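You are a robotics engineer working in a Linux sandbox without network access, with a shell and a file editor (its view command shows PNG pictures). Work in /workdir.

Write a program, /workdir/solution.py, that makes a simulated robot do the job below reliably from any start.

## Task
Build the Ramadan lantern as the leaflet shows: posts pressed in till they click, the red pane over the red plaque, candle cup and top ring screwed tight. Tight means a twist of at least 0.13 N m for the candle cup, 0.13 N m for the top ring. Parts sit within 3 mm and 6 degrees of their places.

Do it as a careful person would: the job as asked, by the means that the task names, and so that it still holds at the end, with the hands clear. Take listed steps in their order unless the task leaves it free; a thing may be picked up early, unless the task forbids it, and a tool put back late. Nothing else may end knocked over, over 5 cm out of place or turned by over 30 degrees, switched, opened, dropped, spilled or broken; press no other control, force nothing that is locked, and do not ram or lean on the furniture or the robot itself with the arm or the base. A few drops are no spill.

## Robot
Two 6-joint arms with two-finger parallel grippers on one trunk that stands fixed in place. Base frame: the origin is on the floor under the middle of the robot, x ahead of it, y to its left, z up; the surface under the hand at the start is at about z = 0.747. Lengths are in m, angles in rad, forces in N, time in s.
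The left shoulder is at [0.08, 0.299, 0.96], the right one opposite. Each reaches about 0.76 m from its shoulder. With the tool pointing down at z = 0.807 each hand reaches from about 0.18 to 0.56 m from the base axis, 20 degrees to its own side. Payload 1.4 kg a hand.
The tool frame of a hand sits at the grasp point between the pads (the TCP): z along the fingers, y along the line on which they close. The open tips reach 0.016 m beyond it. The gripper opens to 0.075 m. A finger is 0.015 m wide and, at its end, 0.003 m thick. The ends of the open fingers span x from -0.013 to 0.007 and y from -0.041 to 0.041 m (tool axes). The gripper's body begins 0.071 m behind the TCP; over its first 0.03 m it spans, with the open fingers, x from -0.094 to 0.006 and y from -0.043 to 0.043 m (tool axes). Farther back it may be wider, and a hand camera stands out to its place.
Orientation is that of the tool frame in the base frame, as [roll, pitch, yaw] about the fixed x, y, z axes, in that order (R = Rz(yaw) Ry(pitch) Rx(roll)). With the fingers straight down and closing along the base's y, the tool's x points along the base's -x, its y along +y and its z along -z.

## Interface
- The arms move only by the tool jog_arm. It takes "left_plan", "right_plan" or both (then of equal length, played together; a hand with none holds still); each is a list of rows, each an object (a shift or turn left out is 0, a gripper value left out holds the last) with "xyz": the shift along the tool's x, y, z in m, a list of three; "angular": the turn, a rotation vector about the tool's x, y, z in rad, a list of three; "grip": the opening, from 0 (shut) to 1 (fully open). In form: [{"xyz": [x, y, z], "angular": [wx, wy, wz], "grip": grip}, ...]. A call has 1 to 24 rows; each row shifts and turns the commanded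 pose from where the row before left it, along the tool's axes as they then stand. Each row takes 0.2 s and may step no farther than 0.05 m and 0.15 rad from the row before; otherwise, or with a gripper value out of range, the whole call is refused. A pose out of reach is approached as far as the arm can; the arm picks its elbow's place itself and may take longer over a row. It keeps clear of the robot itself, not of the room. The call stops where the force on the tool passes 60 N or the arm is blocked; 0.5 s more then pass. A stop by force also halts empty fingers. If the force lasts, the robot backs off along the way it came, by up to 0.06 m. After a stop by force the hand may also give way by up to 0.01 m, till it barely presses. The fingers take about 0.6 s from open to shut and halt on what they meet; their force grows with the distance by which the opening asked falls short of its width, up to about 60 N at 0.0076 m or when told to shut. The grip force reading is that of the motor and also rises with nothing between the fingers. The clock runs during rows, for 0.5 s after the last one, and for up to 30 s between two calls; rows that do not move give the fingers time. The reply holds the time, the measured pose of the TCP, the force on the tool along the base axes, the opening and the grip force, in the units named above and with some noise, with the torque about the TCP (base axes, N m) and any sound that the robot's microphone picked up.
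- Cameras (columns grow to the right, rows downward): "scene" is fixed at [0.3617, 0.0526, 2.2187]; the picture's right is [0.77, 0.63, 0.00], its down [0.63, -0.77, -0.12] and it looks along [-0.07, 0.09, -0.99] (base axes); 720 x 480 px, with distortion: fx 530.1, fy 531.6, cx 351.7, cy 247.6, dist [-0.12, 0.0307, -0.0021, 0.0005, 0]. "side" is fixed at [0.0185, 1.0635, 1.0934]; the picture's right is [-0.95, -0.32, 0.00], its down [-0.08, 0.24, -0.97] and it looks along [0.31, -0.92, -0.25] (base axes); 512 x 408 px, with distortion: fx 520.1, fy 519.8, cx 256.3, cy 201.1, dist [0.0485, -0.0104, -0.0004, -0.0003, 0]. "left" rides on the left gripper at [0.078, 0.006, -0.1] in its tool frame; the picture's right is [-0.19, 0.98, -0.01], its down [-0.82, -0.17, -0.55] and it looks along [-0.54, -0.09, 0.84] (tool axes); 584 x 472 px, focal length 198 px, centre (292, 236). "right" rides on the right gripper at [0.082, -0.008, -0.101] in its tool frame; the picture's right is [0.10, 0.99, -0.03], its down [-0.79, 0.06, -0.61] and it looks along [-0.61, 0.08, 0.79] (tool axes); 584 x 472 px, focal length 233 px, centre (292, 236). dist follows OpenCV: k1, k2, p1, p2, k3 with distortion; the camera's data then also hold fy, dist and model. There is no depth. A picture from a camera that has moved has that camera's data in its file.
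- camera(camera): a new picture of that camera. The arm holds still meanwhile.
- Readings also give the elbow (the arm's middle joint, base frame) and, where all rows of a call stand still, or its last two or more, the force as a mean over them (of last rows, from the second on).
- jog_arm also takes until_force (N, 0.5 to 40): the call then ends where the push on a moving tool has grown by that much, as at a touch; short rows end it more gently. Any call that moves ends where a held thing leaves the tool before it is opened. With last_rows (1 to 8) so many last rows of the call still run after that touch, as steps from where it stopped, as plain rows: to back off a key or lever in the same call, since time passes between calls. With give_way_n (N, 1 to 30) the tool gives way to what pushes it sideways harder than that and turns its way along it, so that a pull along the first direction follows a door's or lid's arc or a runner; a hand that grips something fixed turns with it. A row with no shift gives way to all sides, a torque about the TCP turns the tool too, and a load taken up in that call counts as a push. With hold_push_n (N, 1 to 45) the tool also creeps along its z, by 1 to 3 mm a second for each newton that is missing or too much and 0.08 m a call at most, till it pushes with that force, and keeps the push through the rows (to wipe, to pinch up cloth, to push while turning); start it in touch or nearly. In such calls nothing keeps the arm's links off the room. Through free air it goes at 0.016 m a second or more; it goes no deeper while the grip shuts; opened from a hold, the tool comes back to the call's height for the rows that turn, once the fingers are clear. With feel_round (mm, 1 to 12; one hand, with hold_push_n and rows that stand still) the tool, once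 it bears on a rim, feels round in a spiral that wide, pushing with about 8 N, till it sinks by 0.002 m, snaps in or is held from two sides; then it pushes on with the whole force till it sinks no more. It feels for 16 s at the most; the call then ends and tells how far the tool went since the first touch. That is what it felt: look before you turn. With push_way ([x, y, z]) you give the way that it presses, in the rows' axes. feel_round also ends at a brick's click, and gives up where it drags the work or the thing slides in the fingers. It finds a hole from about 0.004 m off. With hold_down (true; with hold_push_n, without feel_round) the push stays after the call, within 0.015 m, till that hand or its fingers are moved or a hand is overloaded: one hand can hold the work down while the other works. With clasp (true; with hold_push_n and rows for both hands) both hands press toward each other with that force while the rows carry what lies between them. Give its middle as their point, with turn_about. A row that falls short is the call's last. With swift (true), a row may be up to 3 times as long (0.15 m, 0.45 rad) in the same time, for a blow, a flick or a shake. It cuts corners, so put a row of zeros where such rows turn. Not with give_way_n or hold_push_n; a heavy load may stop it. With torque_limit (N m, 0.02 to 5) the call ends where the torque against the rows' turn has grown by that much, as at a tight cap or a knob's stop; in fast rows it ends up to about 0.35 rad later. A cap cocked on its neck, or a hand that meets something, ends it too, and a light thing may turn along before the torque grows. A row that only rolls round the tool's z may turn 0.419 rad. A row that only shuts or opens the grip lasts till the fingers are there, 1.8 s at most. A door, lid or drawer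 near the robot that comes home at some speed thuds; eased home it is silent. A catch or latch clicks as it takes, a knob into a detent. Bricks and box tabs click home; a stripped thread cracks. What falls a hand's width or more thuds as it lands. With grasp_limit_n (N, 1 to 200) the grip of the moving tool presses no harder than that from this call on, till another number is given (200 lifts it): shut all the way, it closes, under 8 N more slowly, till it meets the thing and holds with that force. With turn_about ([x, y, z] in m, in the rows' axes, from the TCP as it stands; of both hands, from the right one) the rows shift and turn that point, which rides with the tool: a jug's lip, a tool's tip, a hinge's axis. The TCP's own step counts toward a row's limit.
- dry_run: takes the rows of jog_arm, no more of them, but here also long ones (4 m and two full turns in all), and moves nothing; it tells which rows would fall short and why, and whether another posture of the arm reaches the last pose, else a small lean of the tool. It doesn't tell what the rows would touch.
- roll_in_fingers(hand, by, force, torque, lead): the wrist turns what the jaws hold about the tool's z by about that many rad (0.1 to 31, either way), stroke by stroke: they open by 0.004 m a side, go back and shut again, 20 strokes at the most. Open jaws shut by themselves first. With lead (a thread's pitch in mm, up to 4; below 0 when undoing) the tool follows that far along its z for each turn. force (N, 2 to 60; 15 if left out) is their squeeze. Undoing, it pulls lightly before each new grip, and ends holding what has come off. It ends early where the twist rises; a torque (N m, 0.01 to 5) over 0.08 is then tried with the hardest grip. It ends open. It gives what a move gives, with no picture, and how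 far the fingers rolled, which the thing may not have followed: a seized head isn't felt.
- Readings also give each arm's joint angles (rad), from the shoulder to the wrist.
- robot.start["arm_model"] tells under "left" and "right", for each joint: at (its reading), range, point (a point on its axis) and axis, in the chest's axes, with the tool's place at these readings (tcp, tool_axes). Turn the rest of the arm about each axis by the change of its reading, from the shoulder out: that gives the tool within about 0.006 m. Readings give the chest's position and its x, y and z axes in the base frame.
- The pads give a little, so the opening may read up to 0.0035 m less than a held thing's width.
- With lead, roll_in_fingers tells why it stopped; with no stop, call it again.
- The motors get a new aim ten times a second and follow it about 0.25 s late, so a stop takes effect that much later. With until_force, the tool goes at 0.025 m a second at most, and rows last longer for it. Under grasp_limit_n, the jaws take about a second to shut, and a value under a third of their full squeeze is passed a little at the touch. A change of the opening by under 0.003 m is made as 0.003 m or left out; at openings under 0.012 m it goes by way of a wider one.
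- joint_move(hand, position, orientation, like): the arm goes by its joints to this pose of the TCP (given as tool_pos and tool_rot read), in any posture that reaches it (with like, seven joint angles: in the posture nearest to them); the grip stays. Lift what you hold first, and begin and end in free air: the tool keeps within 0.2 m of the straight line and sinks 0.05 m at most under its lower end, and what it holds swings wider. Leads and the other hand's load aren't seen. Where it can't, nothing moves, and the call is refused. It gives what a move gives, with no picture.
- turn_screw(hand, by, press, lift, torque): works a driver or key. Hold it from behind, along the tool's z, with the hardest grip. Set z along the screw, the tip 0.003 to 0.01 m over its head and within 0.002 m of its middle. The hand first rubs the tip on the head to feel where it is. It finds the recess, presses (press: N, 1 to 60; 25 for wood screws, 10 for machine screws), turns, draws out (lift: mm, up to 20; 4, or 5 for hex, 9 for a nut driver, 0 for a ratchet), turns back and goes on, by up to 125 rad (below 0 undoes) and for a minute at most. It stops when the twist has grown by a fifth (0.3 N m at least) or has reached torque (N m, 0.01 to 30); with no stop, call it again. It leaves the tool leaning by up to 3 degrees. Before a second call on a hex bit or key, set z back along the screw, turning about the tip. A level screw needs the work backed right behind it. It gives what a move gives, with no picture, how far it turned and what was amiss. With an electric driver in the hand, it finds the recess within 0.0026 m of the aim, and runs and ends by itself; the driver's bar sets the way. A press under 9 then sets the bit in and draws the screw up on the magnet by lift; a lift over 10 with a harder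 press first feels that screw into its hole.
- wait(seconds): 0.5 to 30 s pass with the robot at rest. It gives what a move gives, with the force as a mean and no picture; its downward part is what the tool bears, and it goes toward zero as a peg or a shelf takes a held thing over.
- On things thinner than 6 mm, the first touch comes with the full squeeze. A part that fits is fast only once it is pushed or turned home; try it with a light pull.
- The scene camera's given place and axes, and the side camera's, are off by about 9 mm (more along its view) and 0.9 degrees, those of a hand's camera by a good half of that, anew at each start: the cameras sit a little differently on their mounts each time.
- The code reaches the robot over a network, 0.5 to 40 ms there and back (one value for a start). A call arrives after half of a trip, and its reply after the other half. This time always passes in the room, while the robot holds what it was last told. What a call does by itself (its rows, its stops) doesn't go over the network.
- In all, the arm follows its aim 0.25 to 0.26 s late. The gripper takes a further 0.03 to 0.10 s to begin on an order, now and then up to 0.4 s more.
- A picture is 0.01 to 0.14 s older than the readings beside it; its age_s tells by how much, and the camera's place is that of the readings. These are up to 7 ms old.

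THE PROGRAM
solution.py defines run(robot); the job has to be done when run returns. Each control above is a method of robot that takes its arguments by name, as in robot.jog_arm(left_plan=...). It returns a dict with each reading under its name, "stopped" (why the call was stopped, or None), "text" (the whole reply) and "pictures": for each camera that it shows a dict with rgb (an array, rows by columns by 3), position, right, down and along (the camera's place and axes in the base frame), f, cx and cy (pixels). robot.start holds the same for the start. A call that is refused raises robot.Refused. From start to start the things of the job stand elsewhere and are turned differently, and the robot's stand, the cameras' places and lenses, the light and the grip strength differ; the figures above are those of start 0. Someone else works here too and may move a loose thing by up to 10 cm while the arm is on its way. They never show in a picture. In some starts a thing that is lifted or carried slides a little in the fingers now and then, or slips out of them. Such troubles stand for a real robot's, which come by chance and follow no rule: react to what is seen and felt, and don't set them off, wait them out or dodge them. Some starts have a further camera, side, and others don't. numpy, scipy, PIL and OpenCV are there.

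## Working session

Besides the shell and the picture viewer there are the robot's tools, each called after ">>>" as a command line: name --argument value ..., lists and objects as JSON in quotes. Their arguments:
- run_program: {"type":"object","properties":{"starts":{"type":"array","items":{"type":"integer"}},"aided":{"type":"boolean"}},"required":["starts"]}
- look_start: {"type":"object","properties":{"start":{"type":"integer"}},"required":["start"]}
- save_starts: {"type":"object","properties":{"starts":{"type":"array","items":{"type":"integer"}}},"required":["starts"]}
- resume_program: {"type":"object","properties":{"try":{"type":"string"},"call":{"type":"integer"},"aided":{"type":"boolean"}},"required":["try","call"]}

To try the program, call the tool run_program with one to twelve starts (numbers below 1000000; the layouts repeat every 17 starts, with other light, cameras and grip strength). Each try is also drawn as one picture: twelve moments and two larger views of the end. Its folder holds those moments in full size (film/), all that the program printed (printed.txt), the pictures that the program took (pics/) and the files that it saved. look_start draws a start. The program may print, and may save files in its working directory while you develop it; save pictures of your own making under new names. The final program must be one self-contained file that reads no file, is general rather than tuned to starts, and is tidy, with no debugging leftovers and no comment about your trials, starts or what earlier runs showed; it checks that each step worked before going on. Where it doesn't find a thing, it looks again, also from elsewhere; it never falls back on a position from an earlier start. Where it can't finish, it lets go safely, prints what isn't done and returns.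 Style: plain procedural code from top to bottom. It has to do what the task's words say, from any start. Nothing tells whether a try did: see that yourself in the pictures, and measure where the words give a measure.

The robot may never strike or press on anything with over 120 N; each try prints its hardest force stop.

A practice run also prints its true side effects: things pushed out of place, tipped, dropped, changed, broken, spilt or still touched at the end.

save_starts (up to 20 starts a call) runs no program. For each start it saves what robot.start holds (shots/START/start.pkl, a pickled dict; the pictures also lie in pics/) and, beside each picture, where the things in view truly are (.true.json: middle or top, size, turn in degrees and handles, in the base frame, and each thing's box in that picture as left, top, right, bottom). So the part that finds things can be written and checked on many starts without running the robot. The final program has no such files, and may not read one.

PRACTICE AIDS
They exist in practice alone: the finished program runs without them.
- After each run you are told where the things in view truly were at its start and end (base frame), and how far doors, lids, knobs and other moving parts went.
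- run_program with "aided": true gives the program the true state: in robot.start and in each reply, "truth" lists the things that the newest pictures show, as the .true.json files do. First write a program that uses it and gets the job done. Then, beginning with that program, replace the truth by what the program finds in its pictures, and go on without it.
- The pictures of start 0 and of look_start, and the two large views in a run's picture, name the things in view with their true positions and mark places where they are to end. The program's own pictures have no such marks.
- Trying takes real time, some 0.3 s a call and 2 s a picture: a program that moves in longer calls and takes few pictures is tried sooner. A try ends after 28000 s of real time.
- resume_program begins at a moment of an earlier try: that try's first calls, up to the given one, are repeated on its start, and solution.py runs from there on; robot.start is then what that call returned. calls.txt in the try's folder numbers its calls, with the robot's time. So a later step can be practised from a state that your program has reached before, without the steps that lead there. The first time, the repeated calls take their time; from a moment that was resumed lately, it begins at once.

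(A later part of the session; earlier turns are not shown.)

View /workdir/view/scene0.png

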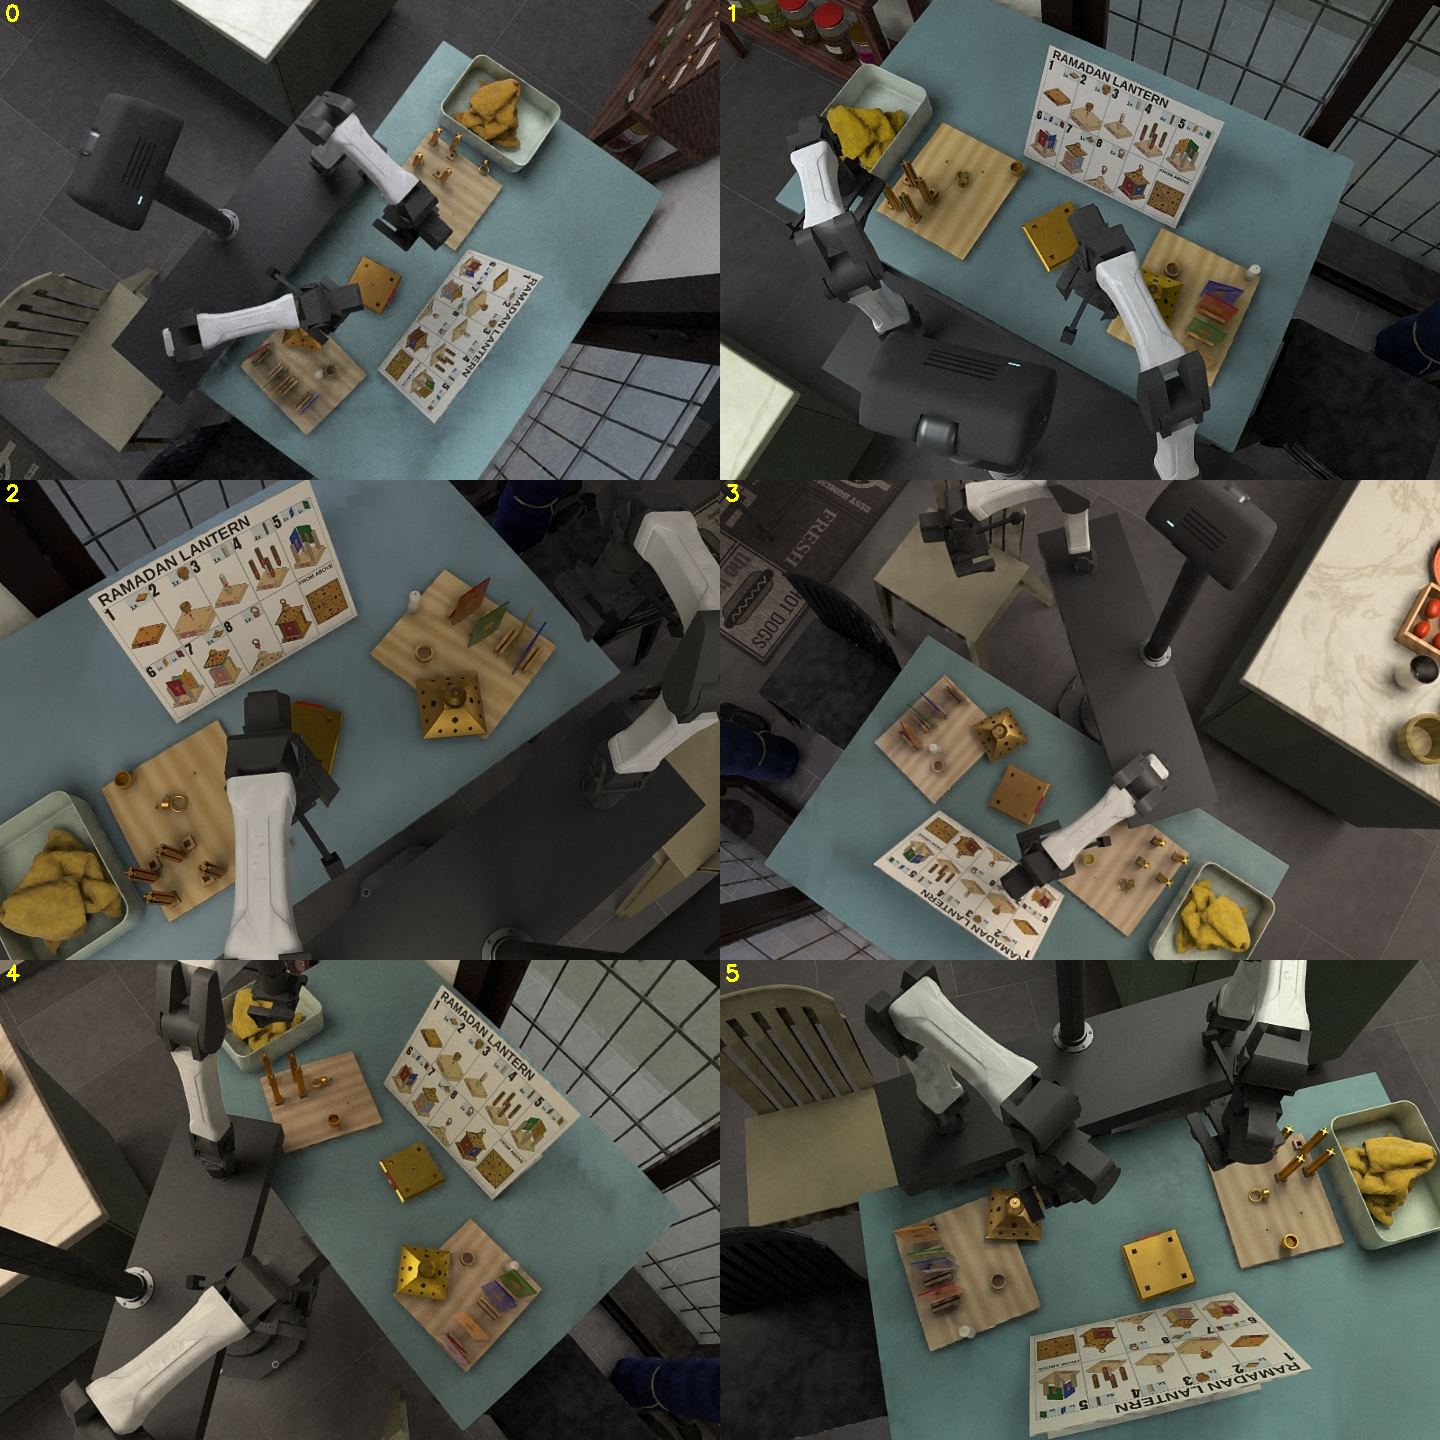

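View /workdir/view/s0_right.png

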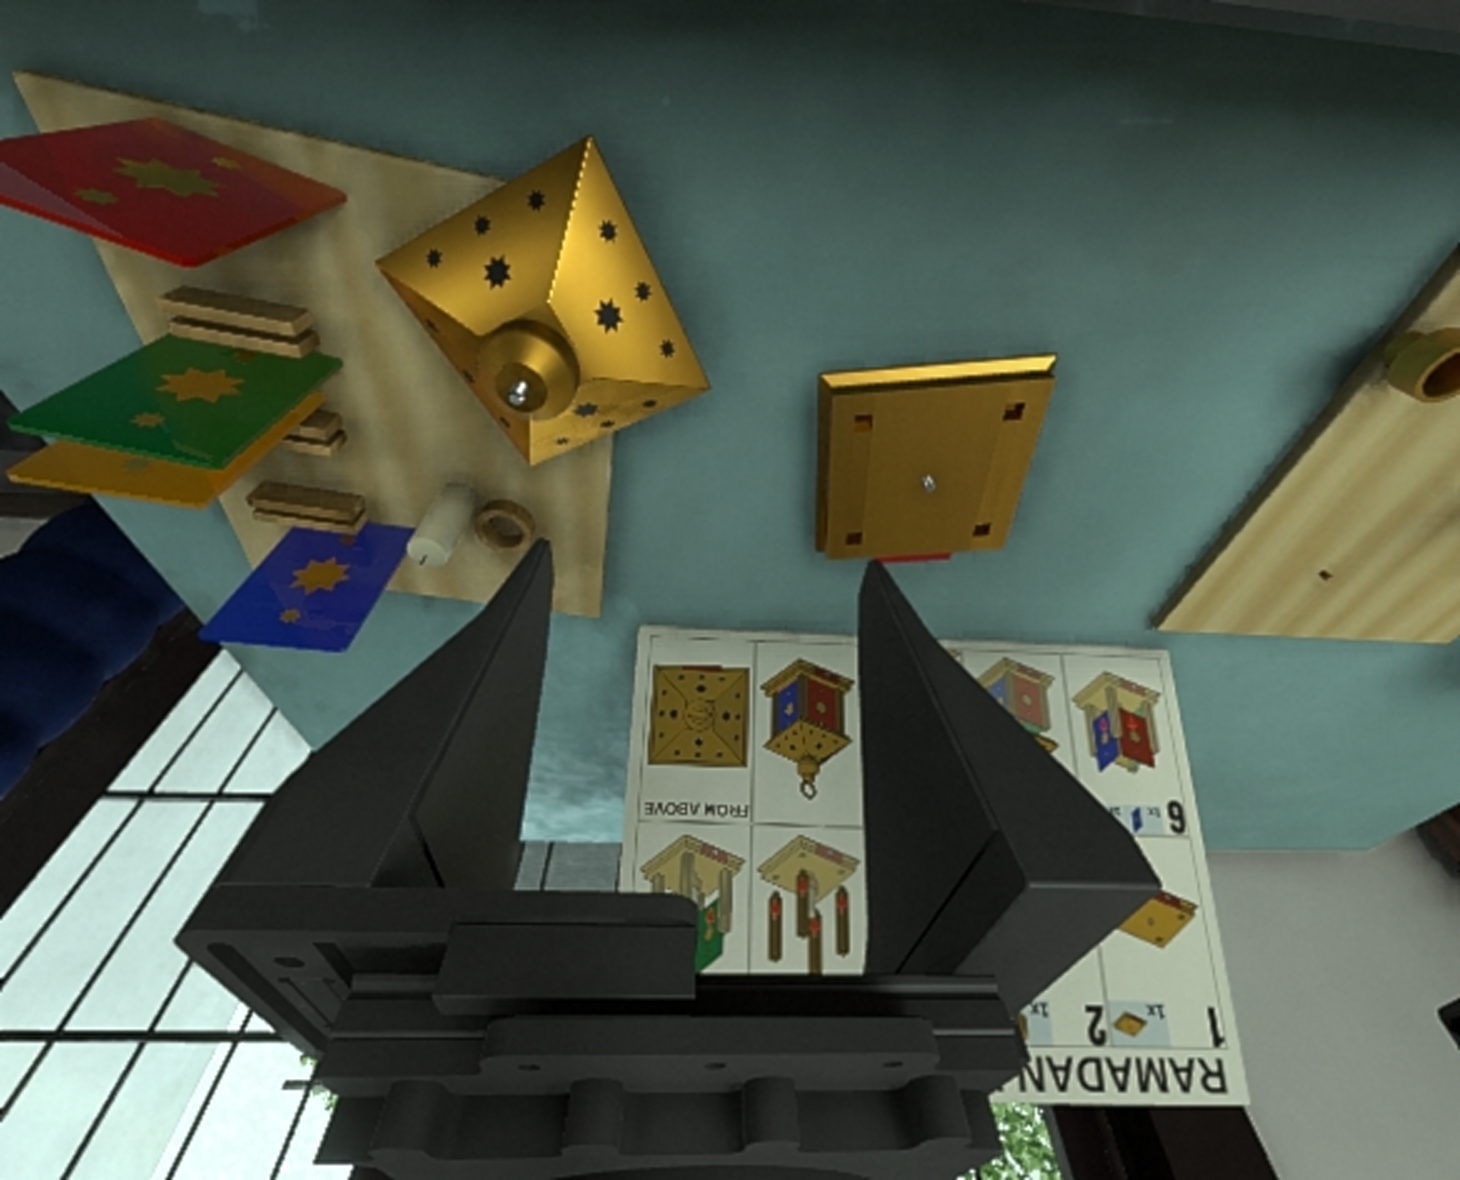

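View /workdir/view/s0_side.png

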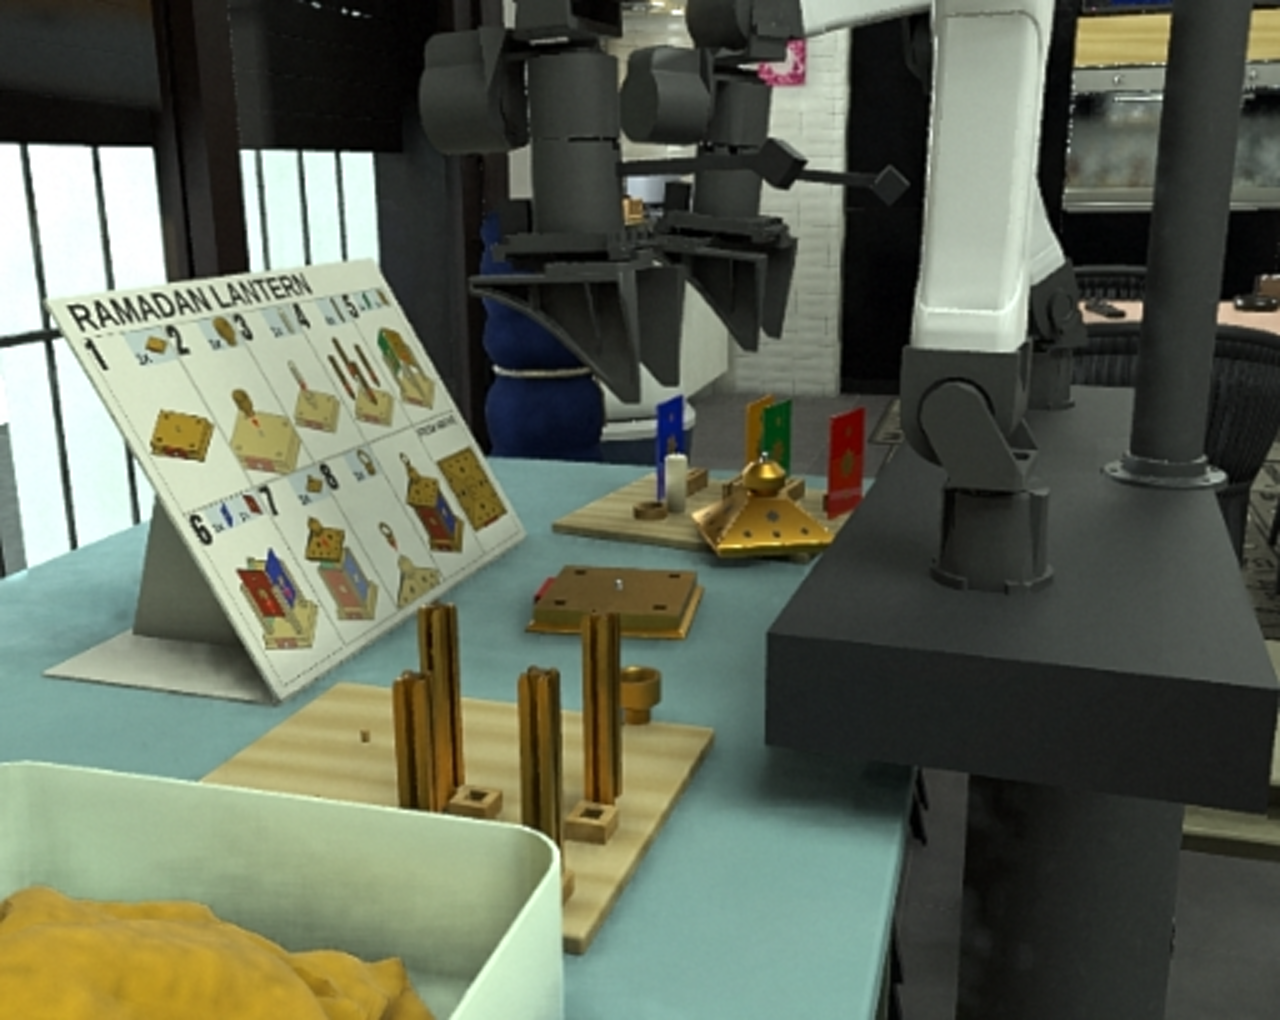

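View /workdir/view/scene1.png

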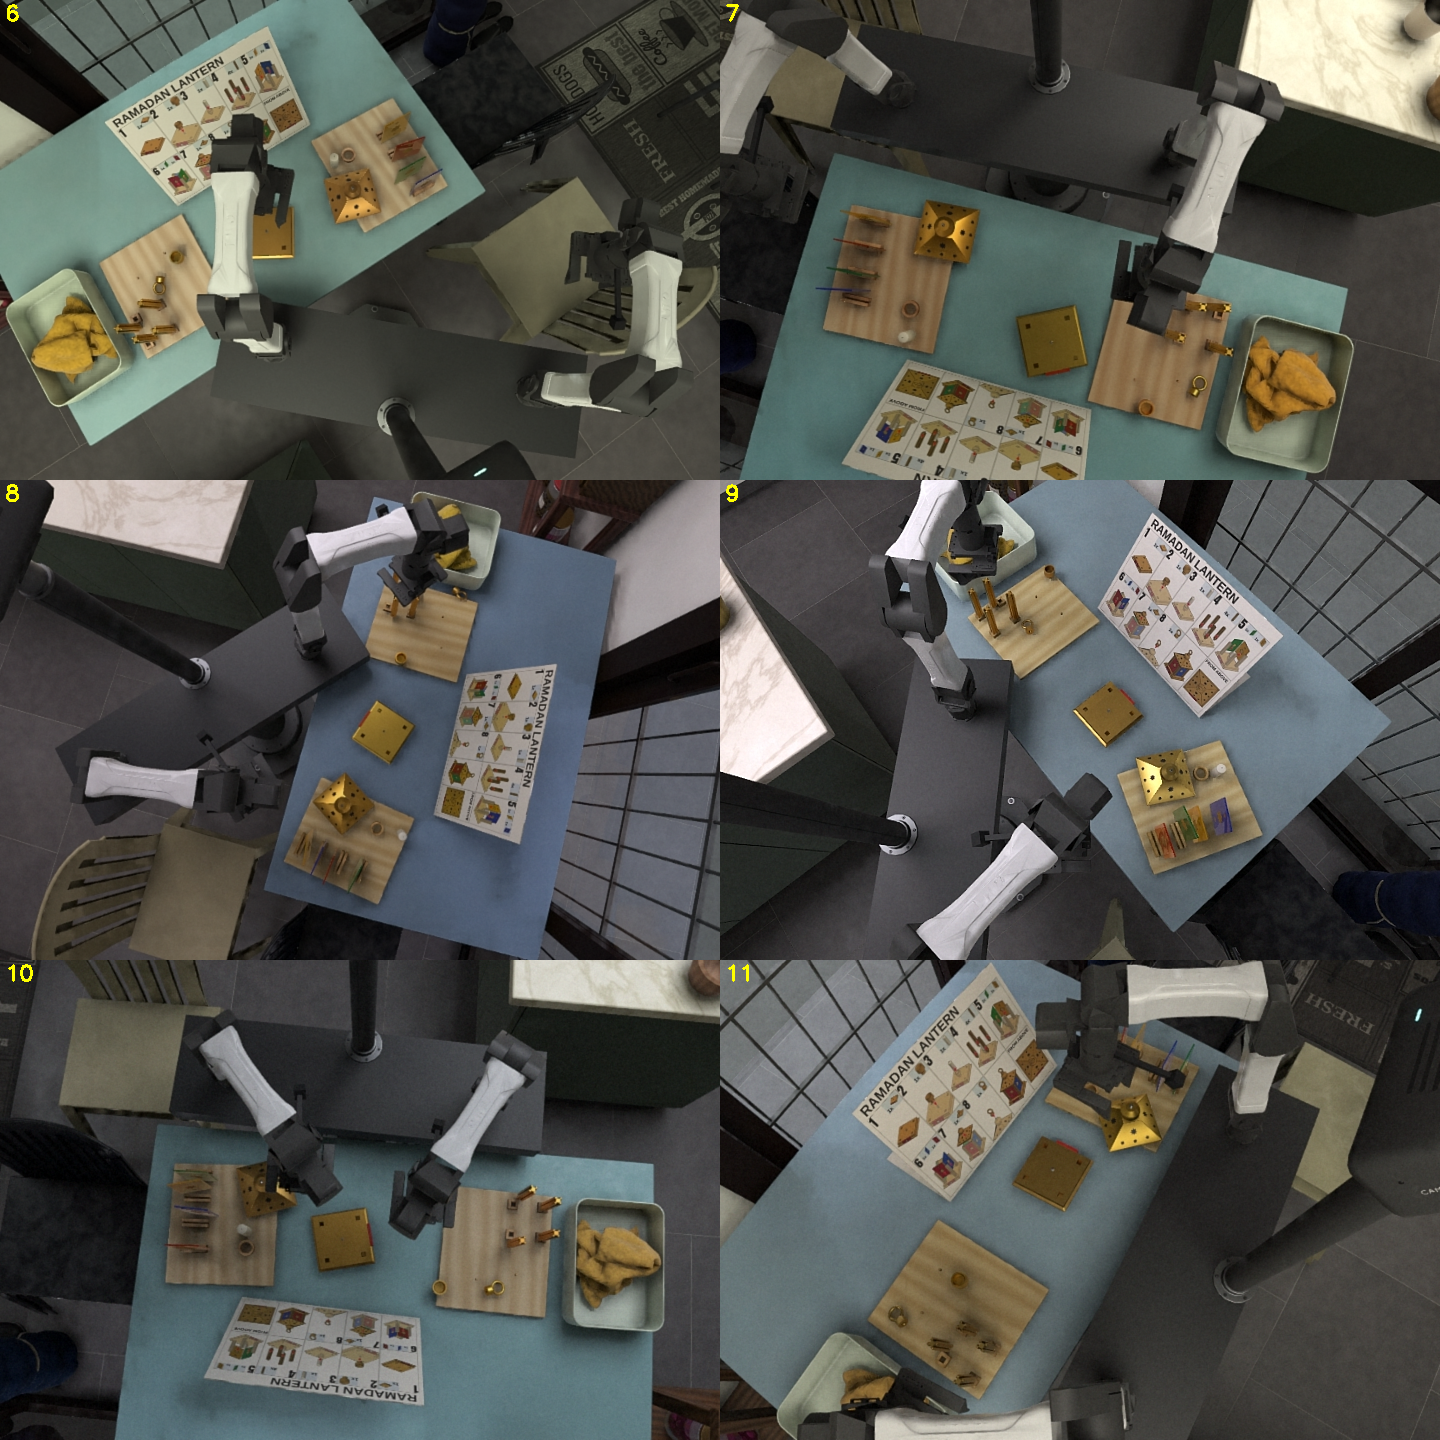

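View /workdir/view/scene2.png

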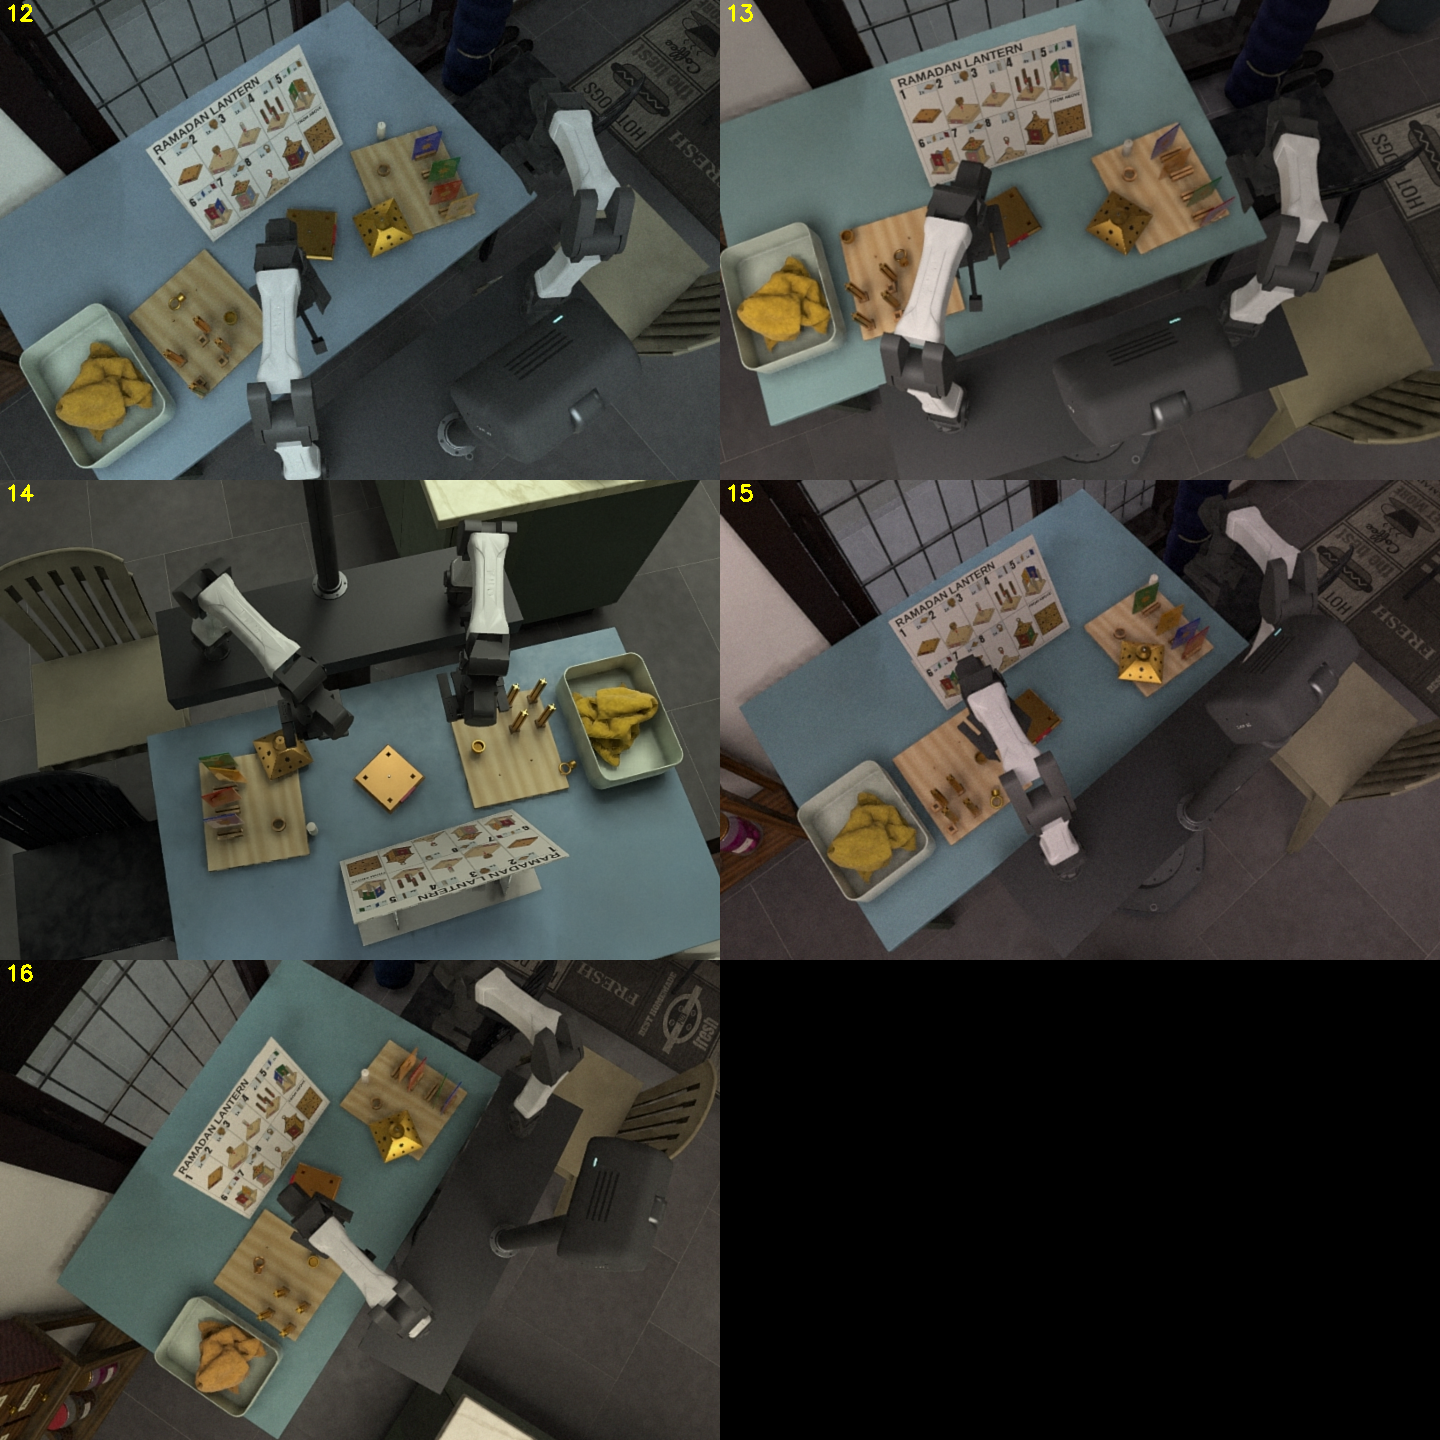

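```bash
cd /workdir; grep -e '---' -e 'pane  ' -e 'corner post' view/summ.txt | sed -e 's/{.*//' -e 's/glass pane//' -e 's/corner //' -e 's/  */ /g' | awk '{ if ($1=="---") printf "\n%s %s\n",$1,$2; else printf "%s(%s%s %s t%s) ",$1,$2,$3,$8,$9}'
```

```text
--- 0
blue([0.422,-0.215, 86.0 t0) post([0.239,0.555, -89.0 t0) post([0.242,0.469, -99.0 t0) post([0.292,0.574, 98.0 t0) post([0.328,0.484, 78.0 t0) green([0.309,-0.222, -100.0 t0) red([0.232,-0.193, -107.0 t0) yellow([0.331,-0.239, 83.0 t0) 
--- 1
blue([0.474,-0.23, 101.0 t0) post([0.322,0.536, 175.0 t0) post([0.323,0.486, -92.0 t0) post([0.372,0.476, 76.0 t0) post([0.394,0.529, 99.0 t0) green([0.379,-0.235, 90.0 t0) red([0.439,-0.235, -90.0 t0) yellow([0.319,-0.234, -90.0 t0) 
--- 2
blue([0.338,-0.401, 107.0 t0) post([0.353,0.3, -84.0 t0) post([0.365,0.396, -95.0 t0) post([0.416,0.401, -177.0 t0) post([0.417,0.342, 91.0 t0) green([0.423,-0.371, -93.0 t0) red([0.482,-0.377, 90.0 t0) yellow([0.369,-0.406, -63.0 t0) 
--- 3
blue([0.576,-0.044, -61.0 t0) post([0.058,0.547, 36.0 t0) post([0.098,0.49, 125.0 t0) post([0.115,0.587, -55.0 t0) post([0.155,0.53, 125.0 t0) green([0.615,-0.026, -54.0 t0) red([0.656,0.021, -76.0 t0) yellow([0.505,-0.065, -62.0 t0) 
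--- 4
blue([0.716,0.149, -41.0 t0) post([0.078,0.598, -59.0 t0) post([0.112,0.541, -59.0 t0) post([0.143,0.61, 34.0 t0) post([0.169,0.576, -59.0 t0) green([0.755,0.182, 144.0 t0) red([0.634,0.019, -40.0 t0) yellow([0.664,0.074, 142.0 t0) 
--- 5
blue([0.324,-0.414, 81.0 t0) post([0.316,0.331, -97.0 t0) post([0.345,0.398, 87.0 t0) post([0.381,0.323, -97.0 t0) post([0.39,0.388, -97.0 t0) green([0.305,-0.416, 80.0 t0) red([0.38,-0.416, 91.0 t0) yellow([0.253,-0.432, 79.0 t0) 
--- 6
blue([0.521,0.013, 130.0 t0) post([0.02,0.623, 127.0 t0) post([0.036,0.671, 140.0 t0) post([0.048,0.582, 131.0 t0) post([0.103,0.629, 131.0 t0) green([0.546,0.057, 130.0 t0) red([0.601,0.07, -61.0 t0) yellow([0.654,0.11, -50.0 t0) 
--- 7
blue([0.492,-0.328, -80.0 t0) post([0.356,0.452, 102.0 t0) post([0.364,0.403, 2.0 t0) post([0.432,0.374, 84.0 t0) post([0.439,0.472, 3.0 t0) green([0.452,-0.315, -89.0 t0) red([0.392,-0.316, 91.0 t0) yellow([0.332,-0.317, 91.0 t0) 
--- 8
blue([0.548,0.029, 124.0 t0) post([0.002,0.623, 131.0 t0) post([0.073,0.656, 121.0 t0) post([0.078,0.57, 136.0 t0) post([0.104,0.616, -49.0 t0) green([0.638,0.086, 120.0 t0) red([0.583,0.042, -54.0 t0) yellow([0.51,0.018, -40.0 t0) 
--- 9
blue([0.669,0.079, -81.0 t0) post([0.046,0.61, -48.0 t0) post([0.08,0.644, -52.0 t0) post([0.094,0.558, 132.0 t0) post([0.145,0.605, 132.0 t0) green([0.587,0.059, 113.0 t0) red([0.541,0.019, -71.0 t0) yellow([0.612,0.059, 104.0 t0) 
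--- 10
blue([0.385,-0.339, 89.0 t0) post([0.261,0.411, 163.0 t0) post([0.28,0.468, -90.0 t0) post([0.352,0.468, -90.0 t0) post([0.376,0.395, 100.0 t0) green([0.302,-0.354, -87.0 t0) red([0.468,-0.346, 95.0 t0) yellow([0.329,-0.364, -75.0 t0) 
--- 11
blue([0.268,-0.394, 89.0 t0) post([0.315,0.324, -94.0 t0) post([0.321,0.396, -94.0 t0) post([0.365,0.312, 83.0 t0) post([0.396,0.363, 168.0 t0) green([0.231,-0.405, -90.0 t0) red([0.386,-0.414, -77.0 t0) yellow([0.35,-0.405, 90.0 t0) 
--- 12
blue([0.539,-0.369, 75.0 t0) post([0.347,0.397, 103.0 t0) post([0.397,0.304, 96.0 t0) post([0.437,0.407, -80.0 t0) post([0.464,0.318, 84.0 t0) green([0.461,-0.363, 68.0 t0) red([0.41,-0.327, 70.0 t0) yellow([0.358,-0.337, 75.0 t0) 
--- 13
blue([0.535,-0.337, 112.0 t0) post([0.316,0.446, -89.0 t0) post([0.344,0.375, 105.0 t0) post([0.385,0.447, -89.0 t0) post([0.405,0.366, 79.0 t0) green([0.386,-0.38, -78.0 t0) red([0.331,-0.392, -76.0 t0) yellow([0.473,-0.338, 104.0 t0) 
--- 14
blue([0.462,-0.36, 87.0 t0) post([0.33,0.356, -92.0 t0) post([0.332,0.422, -92.0 t0) post([0.396,0.354, -92.0 t0) post([0.398,0.42, -92.0 t0) green([0.321,-0.349, 86.0 t0) red([0.406,-0.356, 94.0 t0) yellow([0.357,-0.333, 69.0 t0) 
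--- 15
blue([0.311,-0.35, -102.0 t0) post([0.32,0.379, -94.0 t0) post([0.336,0.428, 92.0 t0) post([0.388,0.422, 81.0 t0) post([0.39,0.374, -94.0 t0) green([0.466,-0.349, 76.0 t0) red([0.273,-0.348, -94.0 t0) yellow([0.37,-0.35, 78.0 t0) 
--- 16
blue([0.264,-0.294, 83.0 t0) post([0.343,0.418, -96.0 t0) post([0.35,0.49, -96.0 t0) post([0.415,0.411, 84.0 t0) post([0.422,0.483, -96.0 t0) green([0.302,-0.298, -83.0 t0) red([0.382,-0.31, -97.0 t0) yellow([0.419,-0.324, 80.0 t0) 
```

>>> save_starts --starts '[17,34,51,68,21,38,55,72,24,41,29,46,25,42,26,43,20,23,28,19]'

```text
shots/17: start.pkl, pics/000_scene.true.json, pics/000_right.true.json, pics/000_left.true.json, pics/000_side.true.json
shots/34: start.pkl, pics/000_scene.true.json, pics/000_right.true.json, pics/000_left.true.json, pics/000_side.true.json
shots/51: start.pkl, pics/000_scene.true.json, pics/000_right.true.json, pics/000_left.true.json, pics/000_side.true.json
shots/68: start.pkl, pics/000_scene.true.json, pics/000_right.true.json, pics/000_left.true.json, pics/000_side.true.json
shots/21: start.pkl, pics/000_scene.true.json, pics/000_right.true.json, pics/000_left.true.json, pics/000_side.true.json
shots/38: start.pkl, pics/000_scene.true.json, pics/000_right.true.json, pics/000_left.true.json, pics/000_side.true.json
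shots/55: start.pkl, pics/000_scene.true.json, pics/000_right.true.json, pics/000_left.true.json, pics/000_side.true.json
shots/72: start.pkl, pics/000_scene.true.json, pics/000_right.true.json, pics/000_left.true.json, pics/000_side.true.json
shots/24: start.pkl, pics/000_scene.true.json, pics/000_right.true.json, pics/000_left.true.json, pics/000_side.true.json
shots/41: start.pkl, pics/000_scene.true.json, pics/000_right.true.json, pics/000_left.true.json, pics/000_side.true.json
shots/29: start.pkl, pics/000_scene.true.json, pics/000_right.true.json, pics/000_left.true.json, pics/000_side.true.json
shots/46: start.pkl, pics/000_scene.true.json, pics/000_right.true.json, pics/000_left.true.json, pics/000_side.true.json
shots/25: start.pkl, pics/000_scene.true.json, pics/000_right.true.json, pics/000_left.true.json, pics/000_side.true.json
shots/42: start.pkl, pics/000_scene.true.json, pics/000_right.true.json, pics/000_left.true.json, pics/000_side.true.json
shots/26: start.pkl, pics/000_scene.true.json, pics/000_right.true.json, pics/000_left.true.json, pics/000_side.true.json
shots/43: start.pkl, pics/000_scene.true.json, pics/000_right.true.json, pics/000_left.true.json, pics/000_side.true.json
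shots/20: start.pkl, pics/000_scene.true.json, pics/000_right.true.json, pics/000_left.true.json, pics/000_side.true.json
shots/23: start.pkl, pics/000_scene.true.json, pics/000_right.true.json, pics/000_left.true.json, pics/000_side.true.json
shots/28: start.pkl, pics/000_scene.true.json, pics/000_right.true.json, pics/000_left.true.json, pics/000_side.true.json
shots/19: start.pkl, pics/000_scene.true.json, pics/000_right.true.json, pics/000_left.true.json, pics/000_side.true.json
```

```bash
cd /workdir && pip list 2>/dev/null | head -40; which gcc g++; cat > solution.py <<'E'
import numpy as np, pickle, os, time
from scipy.spatial.transform import Rotation as Rot

def run(robot):
    print(os.getcwd(), [a for a in dir(robot) if not a.startswith('_')])
    print(list(robot.start.keys()))
    print(robot.start.get('truth'))
    def show(tag, r):
        print('==', tag, {k: v for k, v in r.items() if k not in ('pictures', 'text', 'truth') and not k.startswith(('right', 'chest'))}, list(r['pictures']))
    t=time.time()
    r = robot.jog_arm(left_plan=[{'xyz': [0, 0, 0]}]); show('still', r); print(r['text'], time.time()-t)
    r = robot.jog_arm(left_plan=[{'xyz': [0, 0, 0]}]); show('still', r)
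    r = robot.jog_arm(left_plan=[{'xyz': [0, 0, -0.02]}]); show('up20', r)
    r = robot.jog_arm(left_plan=[{'xyz': [0, 0, 0]}]); show('still', r)
    r = robot.wait(seconds=1); show('wait', r)
    for i in range(6):
        r = robot.jog_arm(left_plan=[{'xyz': [-0.001, 0, 0]}]); print(r['time'], r['left_tool_pos'], r['left_tool_rot'], r['left_force'])
    for i in range(6):
        r = robot.jog_arm(left_plan=[{'xyz': [0, 0.001, 0]}]); print(r['time'], r['left_tool_pos'], r['left_tool_rot'], r['left_force'])
    for i in range(10):
        r = robot.jog_arm(left_plan=[{'xyz': [0, -0.001, 0]}]); print(r['time'], r['left_tool_pos'], r['left_tool_rot'], r['left_force'])
    r = robot.dry_run(left_plan=[{'xyz': [-0.3, 0, 0]}]); print(r)
    t=time.time()
    r = robot.camera(camera='left'); show('cam', r); print(r['text'], time.time()-t); print(r.get('truth'))
    r = robot.joint_move(hand='left', position=[0.35, 0.2, 1.0], orientation=[3.14, 0.3, 3.14]); show('jm', r); print(r['text'])
    r = robot.jog_arm(left_plan=[{'grip': 0}]); show('shut', r); print(r['text'])
E
```

```text
which: no gcc in (/usr/local/sbin:/usr/local/bin:/usr/sbin:/usr/bin:/sbin:/bin)
which: no g++ in (/usr/local/sbin:/usr/local/bin:/usr/sbin:/usr/bin:/sbin:/bin)
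```

>>> run_program --starts '[0]' --aided true

```text
start 0: the program ran to its end; ended at 23 s after 31 calls; force stops 0; side effects: none; picture: runs/003_start0/film.png
truly, at the start (base frame, m): lantern plinth middle [0.357, 0.129, 0.761], turned 100.0 degrees; lantern candle middle [0.394, -0.147, 0.788], turned -9.0 degrees; red glass pane middle [0.232, -0.193, 0.809], turned -107.0 degrees; blue glass pane middle [0.422, -0.215, 0.809], turned 86.0 degrees; yellow glass pane middle [0.331, -0.239, 0.809], turned 83.0 degrees; green glass pane middle [0.309, -0.222, 0.809], turned -100.0 degrees; lantern roof middle [0.287, -0.075, 0.8], turned 28.0 degrees; candle cup middle [0.265, 0.347, 0.773], turned -63.0 degrees; corner post middle [0.239, 0.555, 0.816], turned -89.0 degrees; corner post middle [0.242, 0.469, 0.815], turned -99.0 degrees; corner post middle [0.292, 0.574, 0.815], turned 98.0 degrees; corner post middle [0.328, 0.484, 0.815], turned 78.0 degrees; top ring middle [0.4, 0.588, 0.76], turned 19.0 degrees; post board middle [0.345, 0.463, 0.758], turned -89.0 degrees; pane board middle [0.355, -0.173, 0.762], turned -97.0 degrees; lantern leaflet middle [0.604, 0.169, 0.88], turned -89.0 degrees
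truly, at the end (base frame, m): lantern plinth middle [0.357, 0.129, 0.761], turned 100.0 degrees; lantern candle middle [0.394, -0.147, 0.788], turned -9.0 degrees; red glass pane middle [0.232, -0.193, 0.809], turned -107.0 degrees; blue glass pane middle [0.422, -0.215, 0.809], turned 86.0 degrees; yellow glass pane middle [0.331, -0.239, 0.809], turned 83.0 degrees; green glass pane middle [0.309, -0.222, 0.809], turned -100.0 degrees; lantern roof middle [0.287, -0.075, 0.8], turned 28.0 degrees; candle cup middle [0.265, 0.347, 0.773], turned -63.0 degrees; corner post middle [0.239, 0.555, 0.816], turned -89.0 degrees; corner post middle [0.242, 0.469, 0.815], turned -99.0 degrees; corner post middle [0.292, 0.574, 0.815], turned 98.0 degrees; corner post middle [0.328, 0.484, 0.815], turned 78.0 degrees; top ring middle [0.4, 0.588, 0.76], turned 19.0 degrees; pane board middle [0.355, -0.173, 0.762], turned -97.0 degrees; lantern leaflet middle [0.604, 0.169, 0.88], turned -89.0 degrees; post board middle [0.345, 0.463, 0.758], turned -89.0 degrees
47, 0.77]}, {'name': 'lantern leaflet', 'centre': [0.604, 0.169, 0.88], 'size': [0.42, 0.193, 0.265], 'yaw': -89.0, 'tilt': 0, 'foot_top_z': [0.747, 1.012]}]
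== jm {'stopped': None, 'time': 21.7, 'left_tool_pos': [0.3498, 0.2001, 0.9997], 'left_tool_rot': [-3.14, 0.297, 3.138], 'left_force': [-3.2, 2.0, -2.1], 'left_wrist_torque': [-0.01, -0.01, -0.06], 'left_width': 0.075, 'left_grasp_force': 0.1, 'left_joint angles': [0.339, 0.031, 0.0, 1.705, 1.124, 1.665, 0.321], 'left_elbow': [0.0871, 0.291, 1.224]} []
time: 21.7
left_tool_pos: [0.3498, 0.2001, 0.9997]
left_tool_rot: [-3.14, 0.297, 3.138]
left_force: [-3.2, 2.0, -2.1]
left_wrist_torque: [-0.01, -0.01, -0.06]
left_width: 0.075
left_grasp_force: 0.1
left_joint angles: [0.339, 0.031, 0.0, 1.705, 1.124, 1.665, 0.321]
left_elbow: [0.0871, 0.291, 1.224]
right_tool_pos: [0.2717, -0.0086, 0.9701]
right_tool_rot: [3.138, -0.007, -3.138]
right_force: [1.9, 2.2, 1.1]
right_wrist_torque: [0.01, 0.01, -0.02]
right_width: 0.075
right_grasp_force: 0.2
right_joint angles: [0.848, 0.457, 0.0, 1.302, 1.386, 1.564, 0.845]
right_elbow: [0.15, -0.1979, 1.1972]
chest position: [-0.0, 0.0001, 0.9601]
chest axes: [[1.0, 0.0, 0.0], [0.0, 1.0, 0.0], [0.0, 0.0, 1.0]]
== shut {'stopped': None, 'time': 22.8, 'left_tool_pos': [0.3499, 0.2, 0.9998], 'left_tool_rot': [3.141, 0.3, 3.141], 'left_force': [-2.2, 0.6, -0.6], 'left_mean force': [0.08, 0.31, -0.16], 'left_wrist_torque': [0.0, -0.01, -0.01], 'left_width': 0.0, 'left_grasp_force': 45.6, 'left_joint angles': [0.34, 0.03, 0.0, 1.707, 1.122, 1.67, 0.326], 'left_elbow': [0.0861, 0.291, 1.224], "left joints allow a turn about the tool's z of": [2.443, -1.745]} []
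time: 22.8
left_tool_pos: [0.3499, 0.2, 0.9998]
left_tool_rot: [3.141, 0.3, 3.141]
left_force: [-2.2, 0.6, -0.6]
left_mean force: [0.08, 0.31, -0.16]
left_wrist_torque: [0.0, -0.01, -0.01]
left_width: 0.0
left_grasp_force: 45.6
left_joint angles: [0.34, 0.03, 0.0, 1.707, 1.122, 1.67, 0.326]
left_elbow: [0.0861, 0.291, 1.224]
right_tool_pos: [0.2715, -0.0085, 0.97]
right_tool_rot: [3.14, -0.007, -3.138]
right_force: [-0.9, 0.2, 0.0]
right_mean force: [-0.33, -0.01, -0.15]
right_wrist_torque: [-0.02, -0.02, -0.03]
right_width: 0.075
right_grasp_force: 0.1
right_joint angles: [0.848, 0.457, 0.0, 1.302, 1.386, 1.564, 0.845]
right_elbow: [0.15, -0.1979, 1.1972]
left joints allow a turn about the tool's z of: [2.443, -1.745]
chest position: [-0.0, 0.0001, 0.9601]
chest axes: [[1.0, 0.0, 0.0], [0.0, 1.0, 0.0], [0.0, 0.0, 1.0]]
```

```bash
cd /workdir && ls runs/003_start0 runs/003_start0/*/; cut -c1-420 runs/003_start0/printed.txt | grep -v -e '^right' -e '^chest' -e '^left_' | head -42; head -8 runs/003_start0/calls.txt; python3 -c "
import pkgutil
print([m.name for m in pkgutil.iter_modules() if 'site-packages' in str(m.module_finder.path)])"; python3 --version
```

```text
runs/003_start0:
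calls.txt
film
film.png
pics
printed.txt
solution.py

runs/003_start0/film/:
00_0s.png
01_0s.png
02_5s.png
03_5s.png
04_10s.png
05_10s.png
06_16s.png
07_16s.png
08_21s.png
09_21s.png
10_23s.png
11_23s.png

runs/003_start0/pics/:
000_left.json
000_left.png
000_right.json
000_right.png
000_scene.json
000_scene.png
000_side.json
000_side.png
033_left.json
033_left.png
/workdir/runs/003_start0 ['Refused', 'start']
['stopped', 'text', 'time', 'left_tool_pos', 'left_tool_rot', 'left_force', 'left_wrist_torque', 'left_width', 'left_grasp_force', 'left_joint angles', 'left_elbow', 'right_tool_pos', 'right_tool_rot', 'right_force', 'right_wrist_torque', 'right_width', 'right_grasp_force', 'right_joint angles', 'right_elbow', 'chest position', 'chest axes', 'truth', 'pictures', 'arm_model']
[{'name': 'lantern plinth', 'centre': [0.357, 0.129, 0.761], 'size': [0.124, 0.126, 0.028], 'yaw': 100.0, 'tilt': 0, 'foot_top_z': [0.747, 0.775]}, {'name': 'lantern candle', 'centre': [0.394, -0.147, 0.788], 'size': [0.021, 0.021, 0.058], 'yaw': -9.0, 'tilt': 0, 'foot_top_z': [0.758, 0.817]}, {'name': 'red glass pane', 'centre': [0.232, -0.193, 0.809], 'size': [0.07, 0.003, 0.102], 'yaw': -107.0, 'tilt': 0, 'foot_to
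== still {'stopped': None, 'time': 0.8, 'left_tool_pos': [0.2751, 0.2842, 0.9693], 'left_tool_rot': [3.14, 0.002, 3.14], 'left_force': [0.3, 0.5, -0.6], 'left_mean force': [-0.1, 0.0, -0.03], 'left_wrist_torque': [0.01, 0.0, 0.01], 'left_width': 0.075, 'left_grasp_force': 0.0, 'left_joint angles': [0.063, -0.049, 0.0, 1.915, 1.274, 1.573, 0.061], 'left_elbow': [0.0669, 0.3001, 1.2242], "left joints allow a turn about
time: 0.8
left joints allow a turn about the tool's z of: [2.269, -2.094]
== still {'stopped': None, 'time': 1.5, 'left_tool_pos': [0.2751, 0.2842, 0.9693], 'left_tool_rot': [3.14, 0.002, 3.14], 'left_force': [-0.1, 0.3, 0.5], 'left_mean force': [0.37, -0.16, 0.38], 'left_wrist_torque': [-0.03, 0.01, 0.01], 'left_width': 0.075, 'left_grasp_force': 0.0, 'left_joint angles': [0.063, -0.049, 0.0, 1.915, 1.274, 1.573, 0.061], 'left_elbow': [0.0669, 0.3001, 1.2242], "left joints allow a turn ab
== up20 {'stopped': None, 'time': 2.3, 'left_tool_pos': [0.2751, 0.2843, 0.9879], 'left_tool_rot': [3.14, 0.0, -3.141], 'left_force': [-1.0, 1.2, -1.2], 'left_wrist_torque': [0.01, -0.03, 0.02], 'left_width': 0.075, 'left_grasp_force': 0.1, 'left_joint angles': [0.061, -0.049, 0.0, 1.841, 1.347, 1.573, 0.061], 'left_elbow': [0.0669, 0.3001, 1.2242], "left joints allow a turn about the tool's z of": [2.269, -2.094]} [
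== still {'stopped': None, 'time': 3.0, 'left_tool_pos': [0.2755, 0.2843, 0.9882], 'left_tool_rot': [3.14, 0.004, -3.141], 'left_force': [-0.4, 0.2, -0.6], 'left_mean force': [-0.47, 0.23, -1.11], 'left_wrist_torque': [-0.02, 0.01, 0.03], 'left_width': 0.075, 'left_grasp_force': 0.0, 'left_joint angles': [0.061, -0.049, 0.0, 1.84, 1.347, 1.573, 0.061], 'left_elbow': [0.0669, 0.3001, 1.2242], "left joints allow a turn
== wait {'stopped': None, 'time': 4.5, 'left_tool_pos': [0.2755, 0.2843, 0.9882], 'left_tool_rot': [3.14, 0.004, -3.141], 'left_force': [-0.3, -0.3, -1.8], 'left_mean force': [-0.21, 0.1, -0.89], 'left_wrist_torque': [-0.02, -0.03, 0.02], 'left_width': 0.075, 'left_grasp_force': 0.1, 'left_joint angles': [0.061, -0.049, 0.0, 1.84, 1.347, 1.573, 0.061], 'left_elbow': [0.0669, 0.3001, 1.2242]} []
5.3 [0.2761, 0.2843, 0.9889] [3.14, 0.004, -3.141] [-0.2, 0.7, -0.7]
6.0 [0.2767, 0.2844, 0.9887] [3.14, 0.004, -3.141] [-2.1, 1.0, -2.4]
6.7 [0.2779, 0.2842, 0.9892] [3.14, 0.004, 3.14] [-1.7, 1.2, -0.4]
7.5 [0.278, 0.2843, 0.9893] [3.14, 0.004, 3.14] [-1.8, 0.3, -1.6]
8.2 [0.2795, 0.2841, 0.9892] [3.14, 0.004, 3.14] [-1.9, 1.1, -2.1]
8.9 [0.2807, 0.2841, 0.989] [3.14, 0.002, 3.14] [-2.0, 0.0, -1.7]
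9.7 [0.281, 0.2851, 0.989] [3.14, 0.002, -3.141] [-1.3, -0.8, -0.9]
10.4 [0.2812, 0.2865, 0.9889] [3.14, 0.002, -3.141] [-0.7, -0.6, 0.1]
11.2 [0.281, 0.2877, 0.9889] [3.14, 0.002, -3.14] [-1.2, 0.6, -0.4]
11.9 [0.2811, 0.289, 0.989] [3.14, 0.002, -3.141] [-1.1, -0.5, 0.1]
12.6 [0.2806, 0.2893, 0.9887] [3.14, 0.002, -3.141] [1.4, 0.5, 0.4]
13.4 [0.2811, 0.2907, 0.9895] [3.14, 0.003, -3.141] [0.5, -0.4, 0.0]
14.1 [0.2814, 0.2893, 0.9892] [3.139, 0.002, 3.14] [-1.4, -0.1, 0.4]
14.8 [0.2814, 0.2893, 0.9892] [3.139, 0.002, 3.14] [-0.9, 0.3, 0.0]
15.6 [0.2812, 0.2878, 0.9893] [3.139, 0.002, 3.138] [0.1, 0.7, -0.2]
16.3 [0.2809, 0.2867, 0.9895] [3.139, 0.002, 3.138] [0.2, 0.5, 0.2]
17.0 [0.2813, 0.2857, 0.9894] [3.139, 0.002, 3.138] [0.2, 0.5, -0.4]
17.8 [0.2808, 0.2847, 0.9895] [3.139, 0.002, 3.138] [-0.7, 1.0, 0.3]
18.5 [0.2812, 0.2842, 0.9894] [3.139, 0.002, 3.138] [-2.4, 0.6, -1.9]
19.2 [0.2813, 0.2829, 0.989] [3.139, 0.002, 3.138] [-0.4, 0.3, -0.1]
20.0 [0.2813, 0.2818, 0.9892] [3.139, 0.002, 3.138] [0.3, 0.8, 1.3]
20.7 [0.281, 0.2806, 0.9891] [3.139, 0.002, 3.138] [-0.2, 0.1, 0.6]
{'stopped': None, 'text': 'left hand would fall short: row 1 (row 1: joint 4 at its end (1 is at the shoulder); short by 0.148 m and 0.0 rad; no clear posture reaches the last pose from here; it does with the tool turned by [0.0, -0.524, 0.0] rad about the base axes)', 'left hand would fall short': 'row 1 (row 1: joint 4 at its end (1 is at the shoulder); short by 0.148 m and 0.0 rad; no clear posture reaches the las
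== cam {'stopped': None, 'taken': ''} ['left']
taken 0.39149999618530273
[{'name': 'lantern plinth', 'centre': [0.357, 0.129, 0.761], 'size': [0.124, 0.126, 0.028], 'yaw': 100.0, 'tilt': 0, 'foot_top_z': [0.747, 0.775]}, {'name': 'lantern candle', 'centre': [0.394, -0.147, 0.788], 'size': [0.021, 0.021, 0.058], 'yaw': -9.0, 'tilt': 0, 'foot_top_z': [0.758, 0.817]}, {'name': 'red glass pane', 'centre': [0.232, -0.193, 0.809], 'size': [0.07, 0.003, 0.102], 'yaw': -107.0, 'tilt': 0, 'foot_to
== jm {'stopped': None, 'time': 21.7, 'left_tool_pos': [0.3498, 0.2001, 0.9997], 'left_tool_rot': [-3.14, 0.297, 3.138], 'left_force': [-3.2, 2.0, -2.1], 'left_wrist_torque': [-0.01, -0.01, -0.06], 'left_width': 0.075, 'left_grasp_force': 0.1, 'left_joint angles': [0.339, 0.031, 0.0, 1.705, 1.124, 1.665, 0.321], 'left_elbow': [0.0871, 0.291, 1.224]} []
time: 21.7
== shut {'stopped': None, 'time': 22.8, 'left_tool_pos': [0.3499, 0.2, 0.9998], 'left_tool_rot': [3.141, 0.3, 3.141], 'left_force': [-2.2, 0.6, -0.6], 'left_mean force': [0.08, 0.31, -0.16], 'left_wrist_torque': [0.0, -0.01, -0.01], 'left_width': 0.0, 'left_grasp_force': 45.6, 'left_joint angles': [0.34, 0.03, 0.0, 1.707, 1.122, 1.67, 0.326], 'left_elbow': [0.0861, 0.291, 1.224], "left joints allow a turn about the t
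time: 22.8
left joints allow a turn about the tool's z of: [2.443, -1.745]
1 0.8 s jog_arm
2 1.5 s jog_arm
3 2.3 s jog_arm
4 3.0 s jog_arm
5 4.5 s wait
6 5.3 s jog_arm
7 6.0 s jog_arm
8 6.7 s jog_arm
['OpenGL', 'PIL', 'absl', 'etils', 'fsspec', 'glfw', 'importlib_resources', 'mujoco', 'numpy', 'scipy', 'typing_extensions', 'zipp']
Python 3.13.15
```

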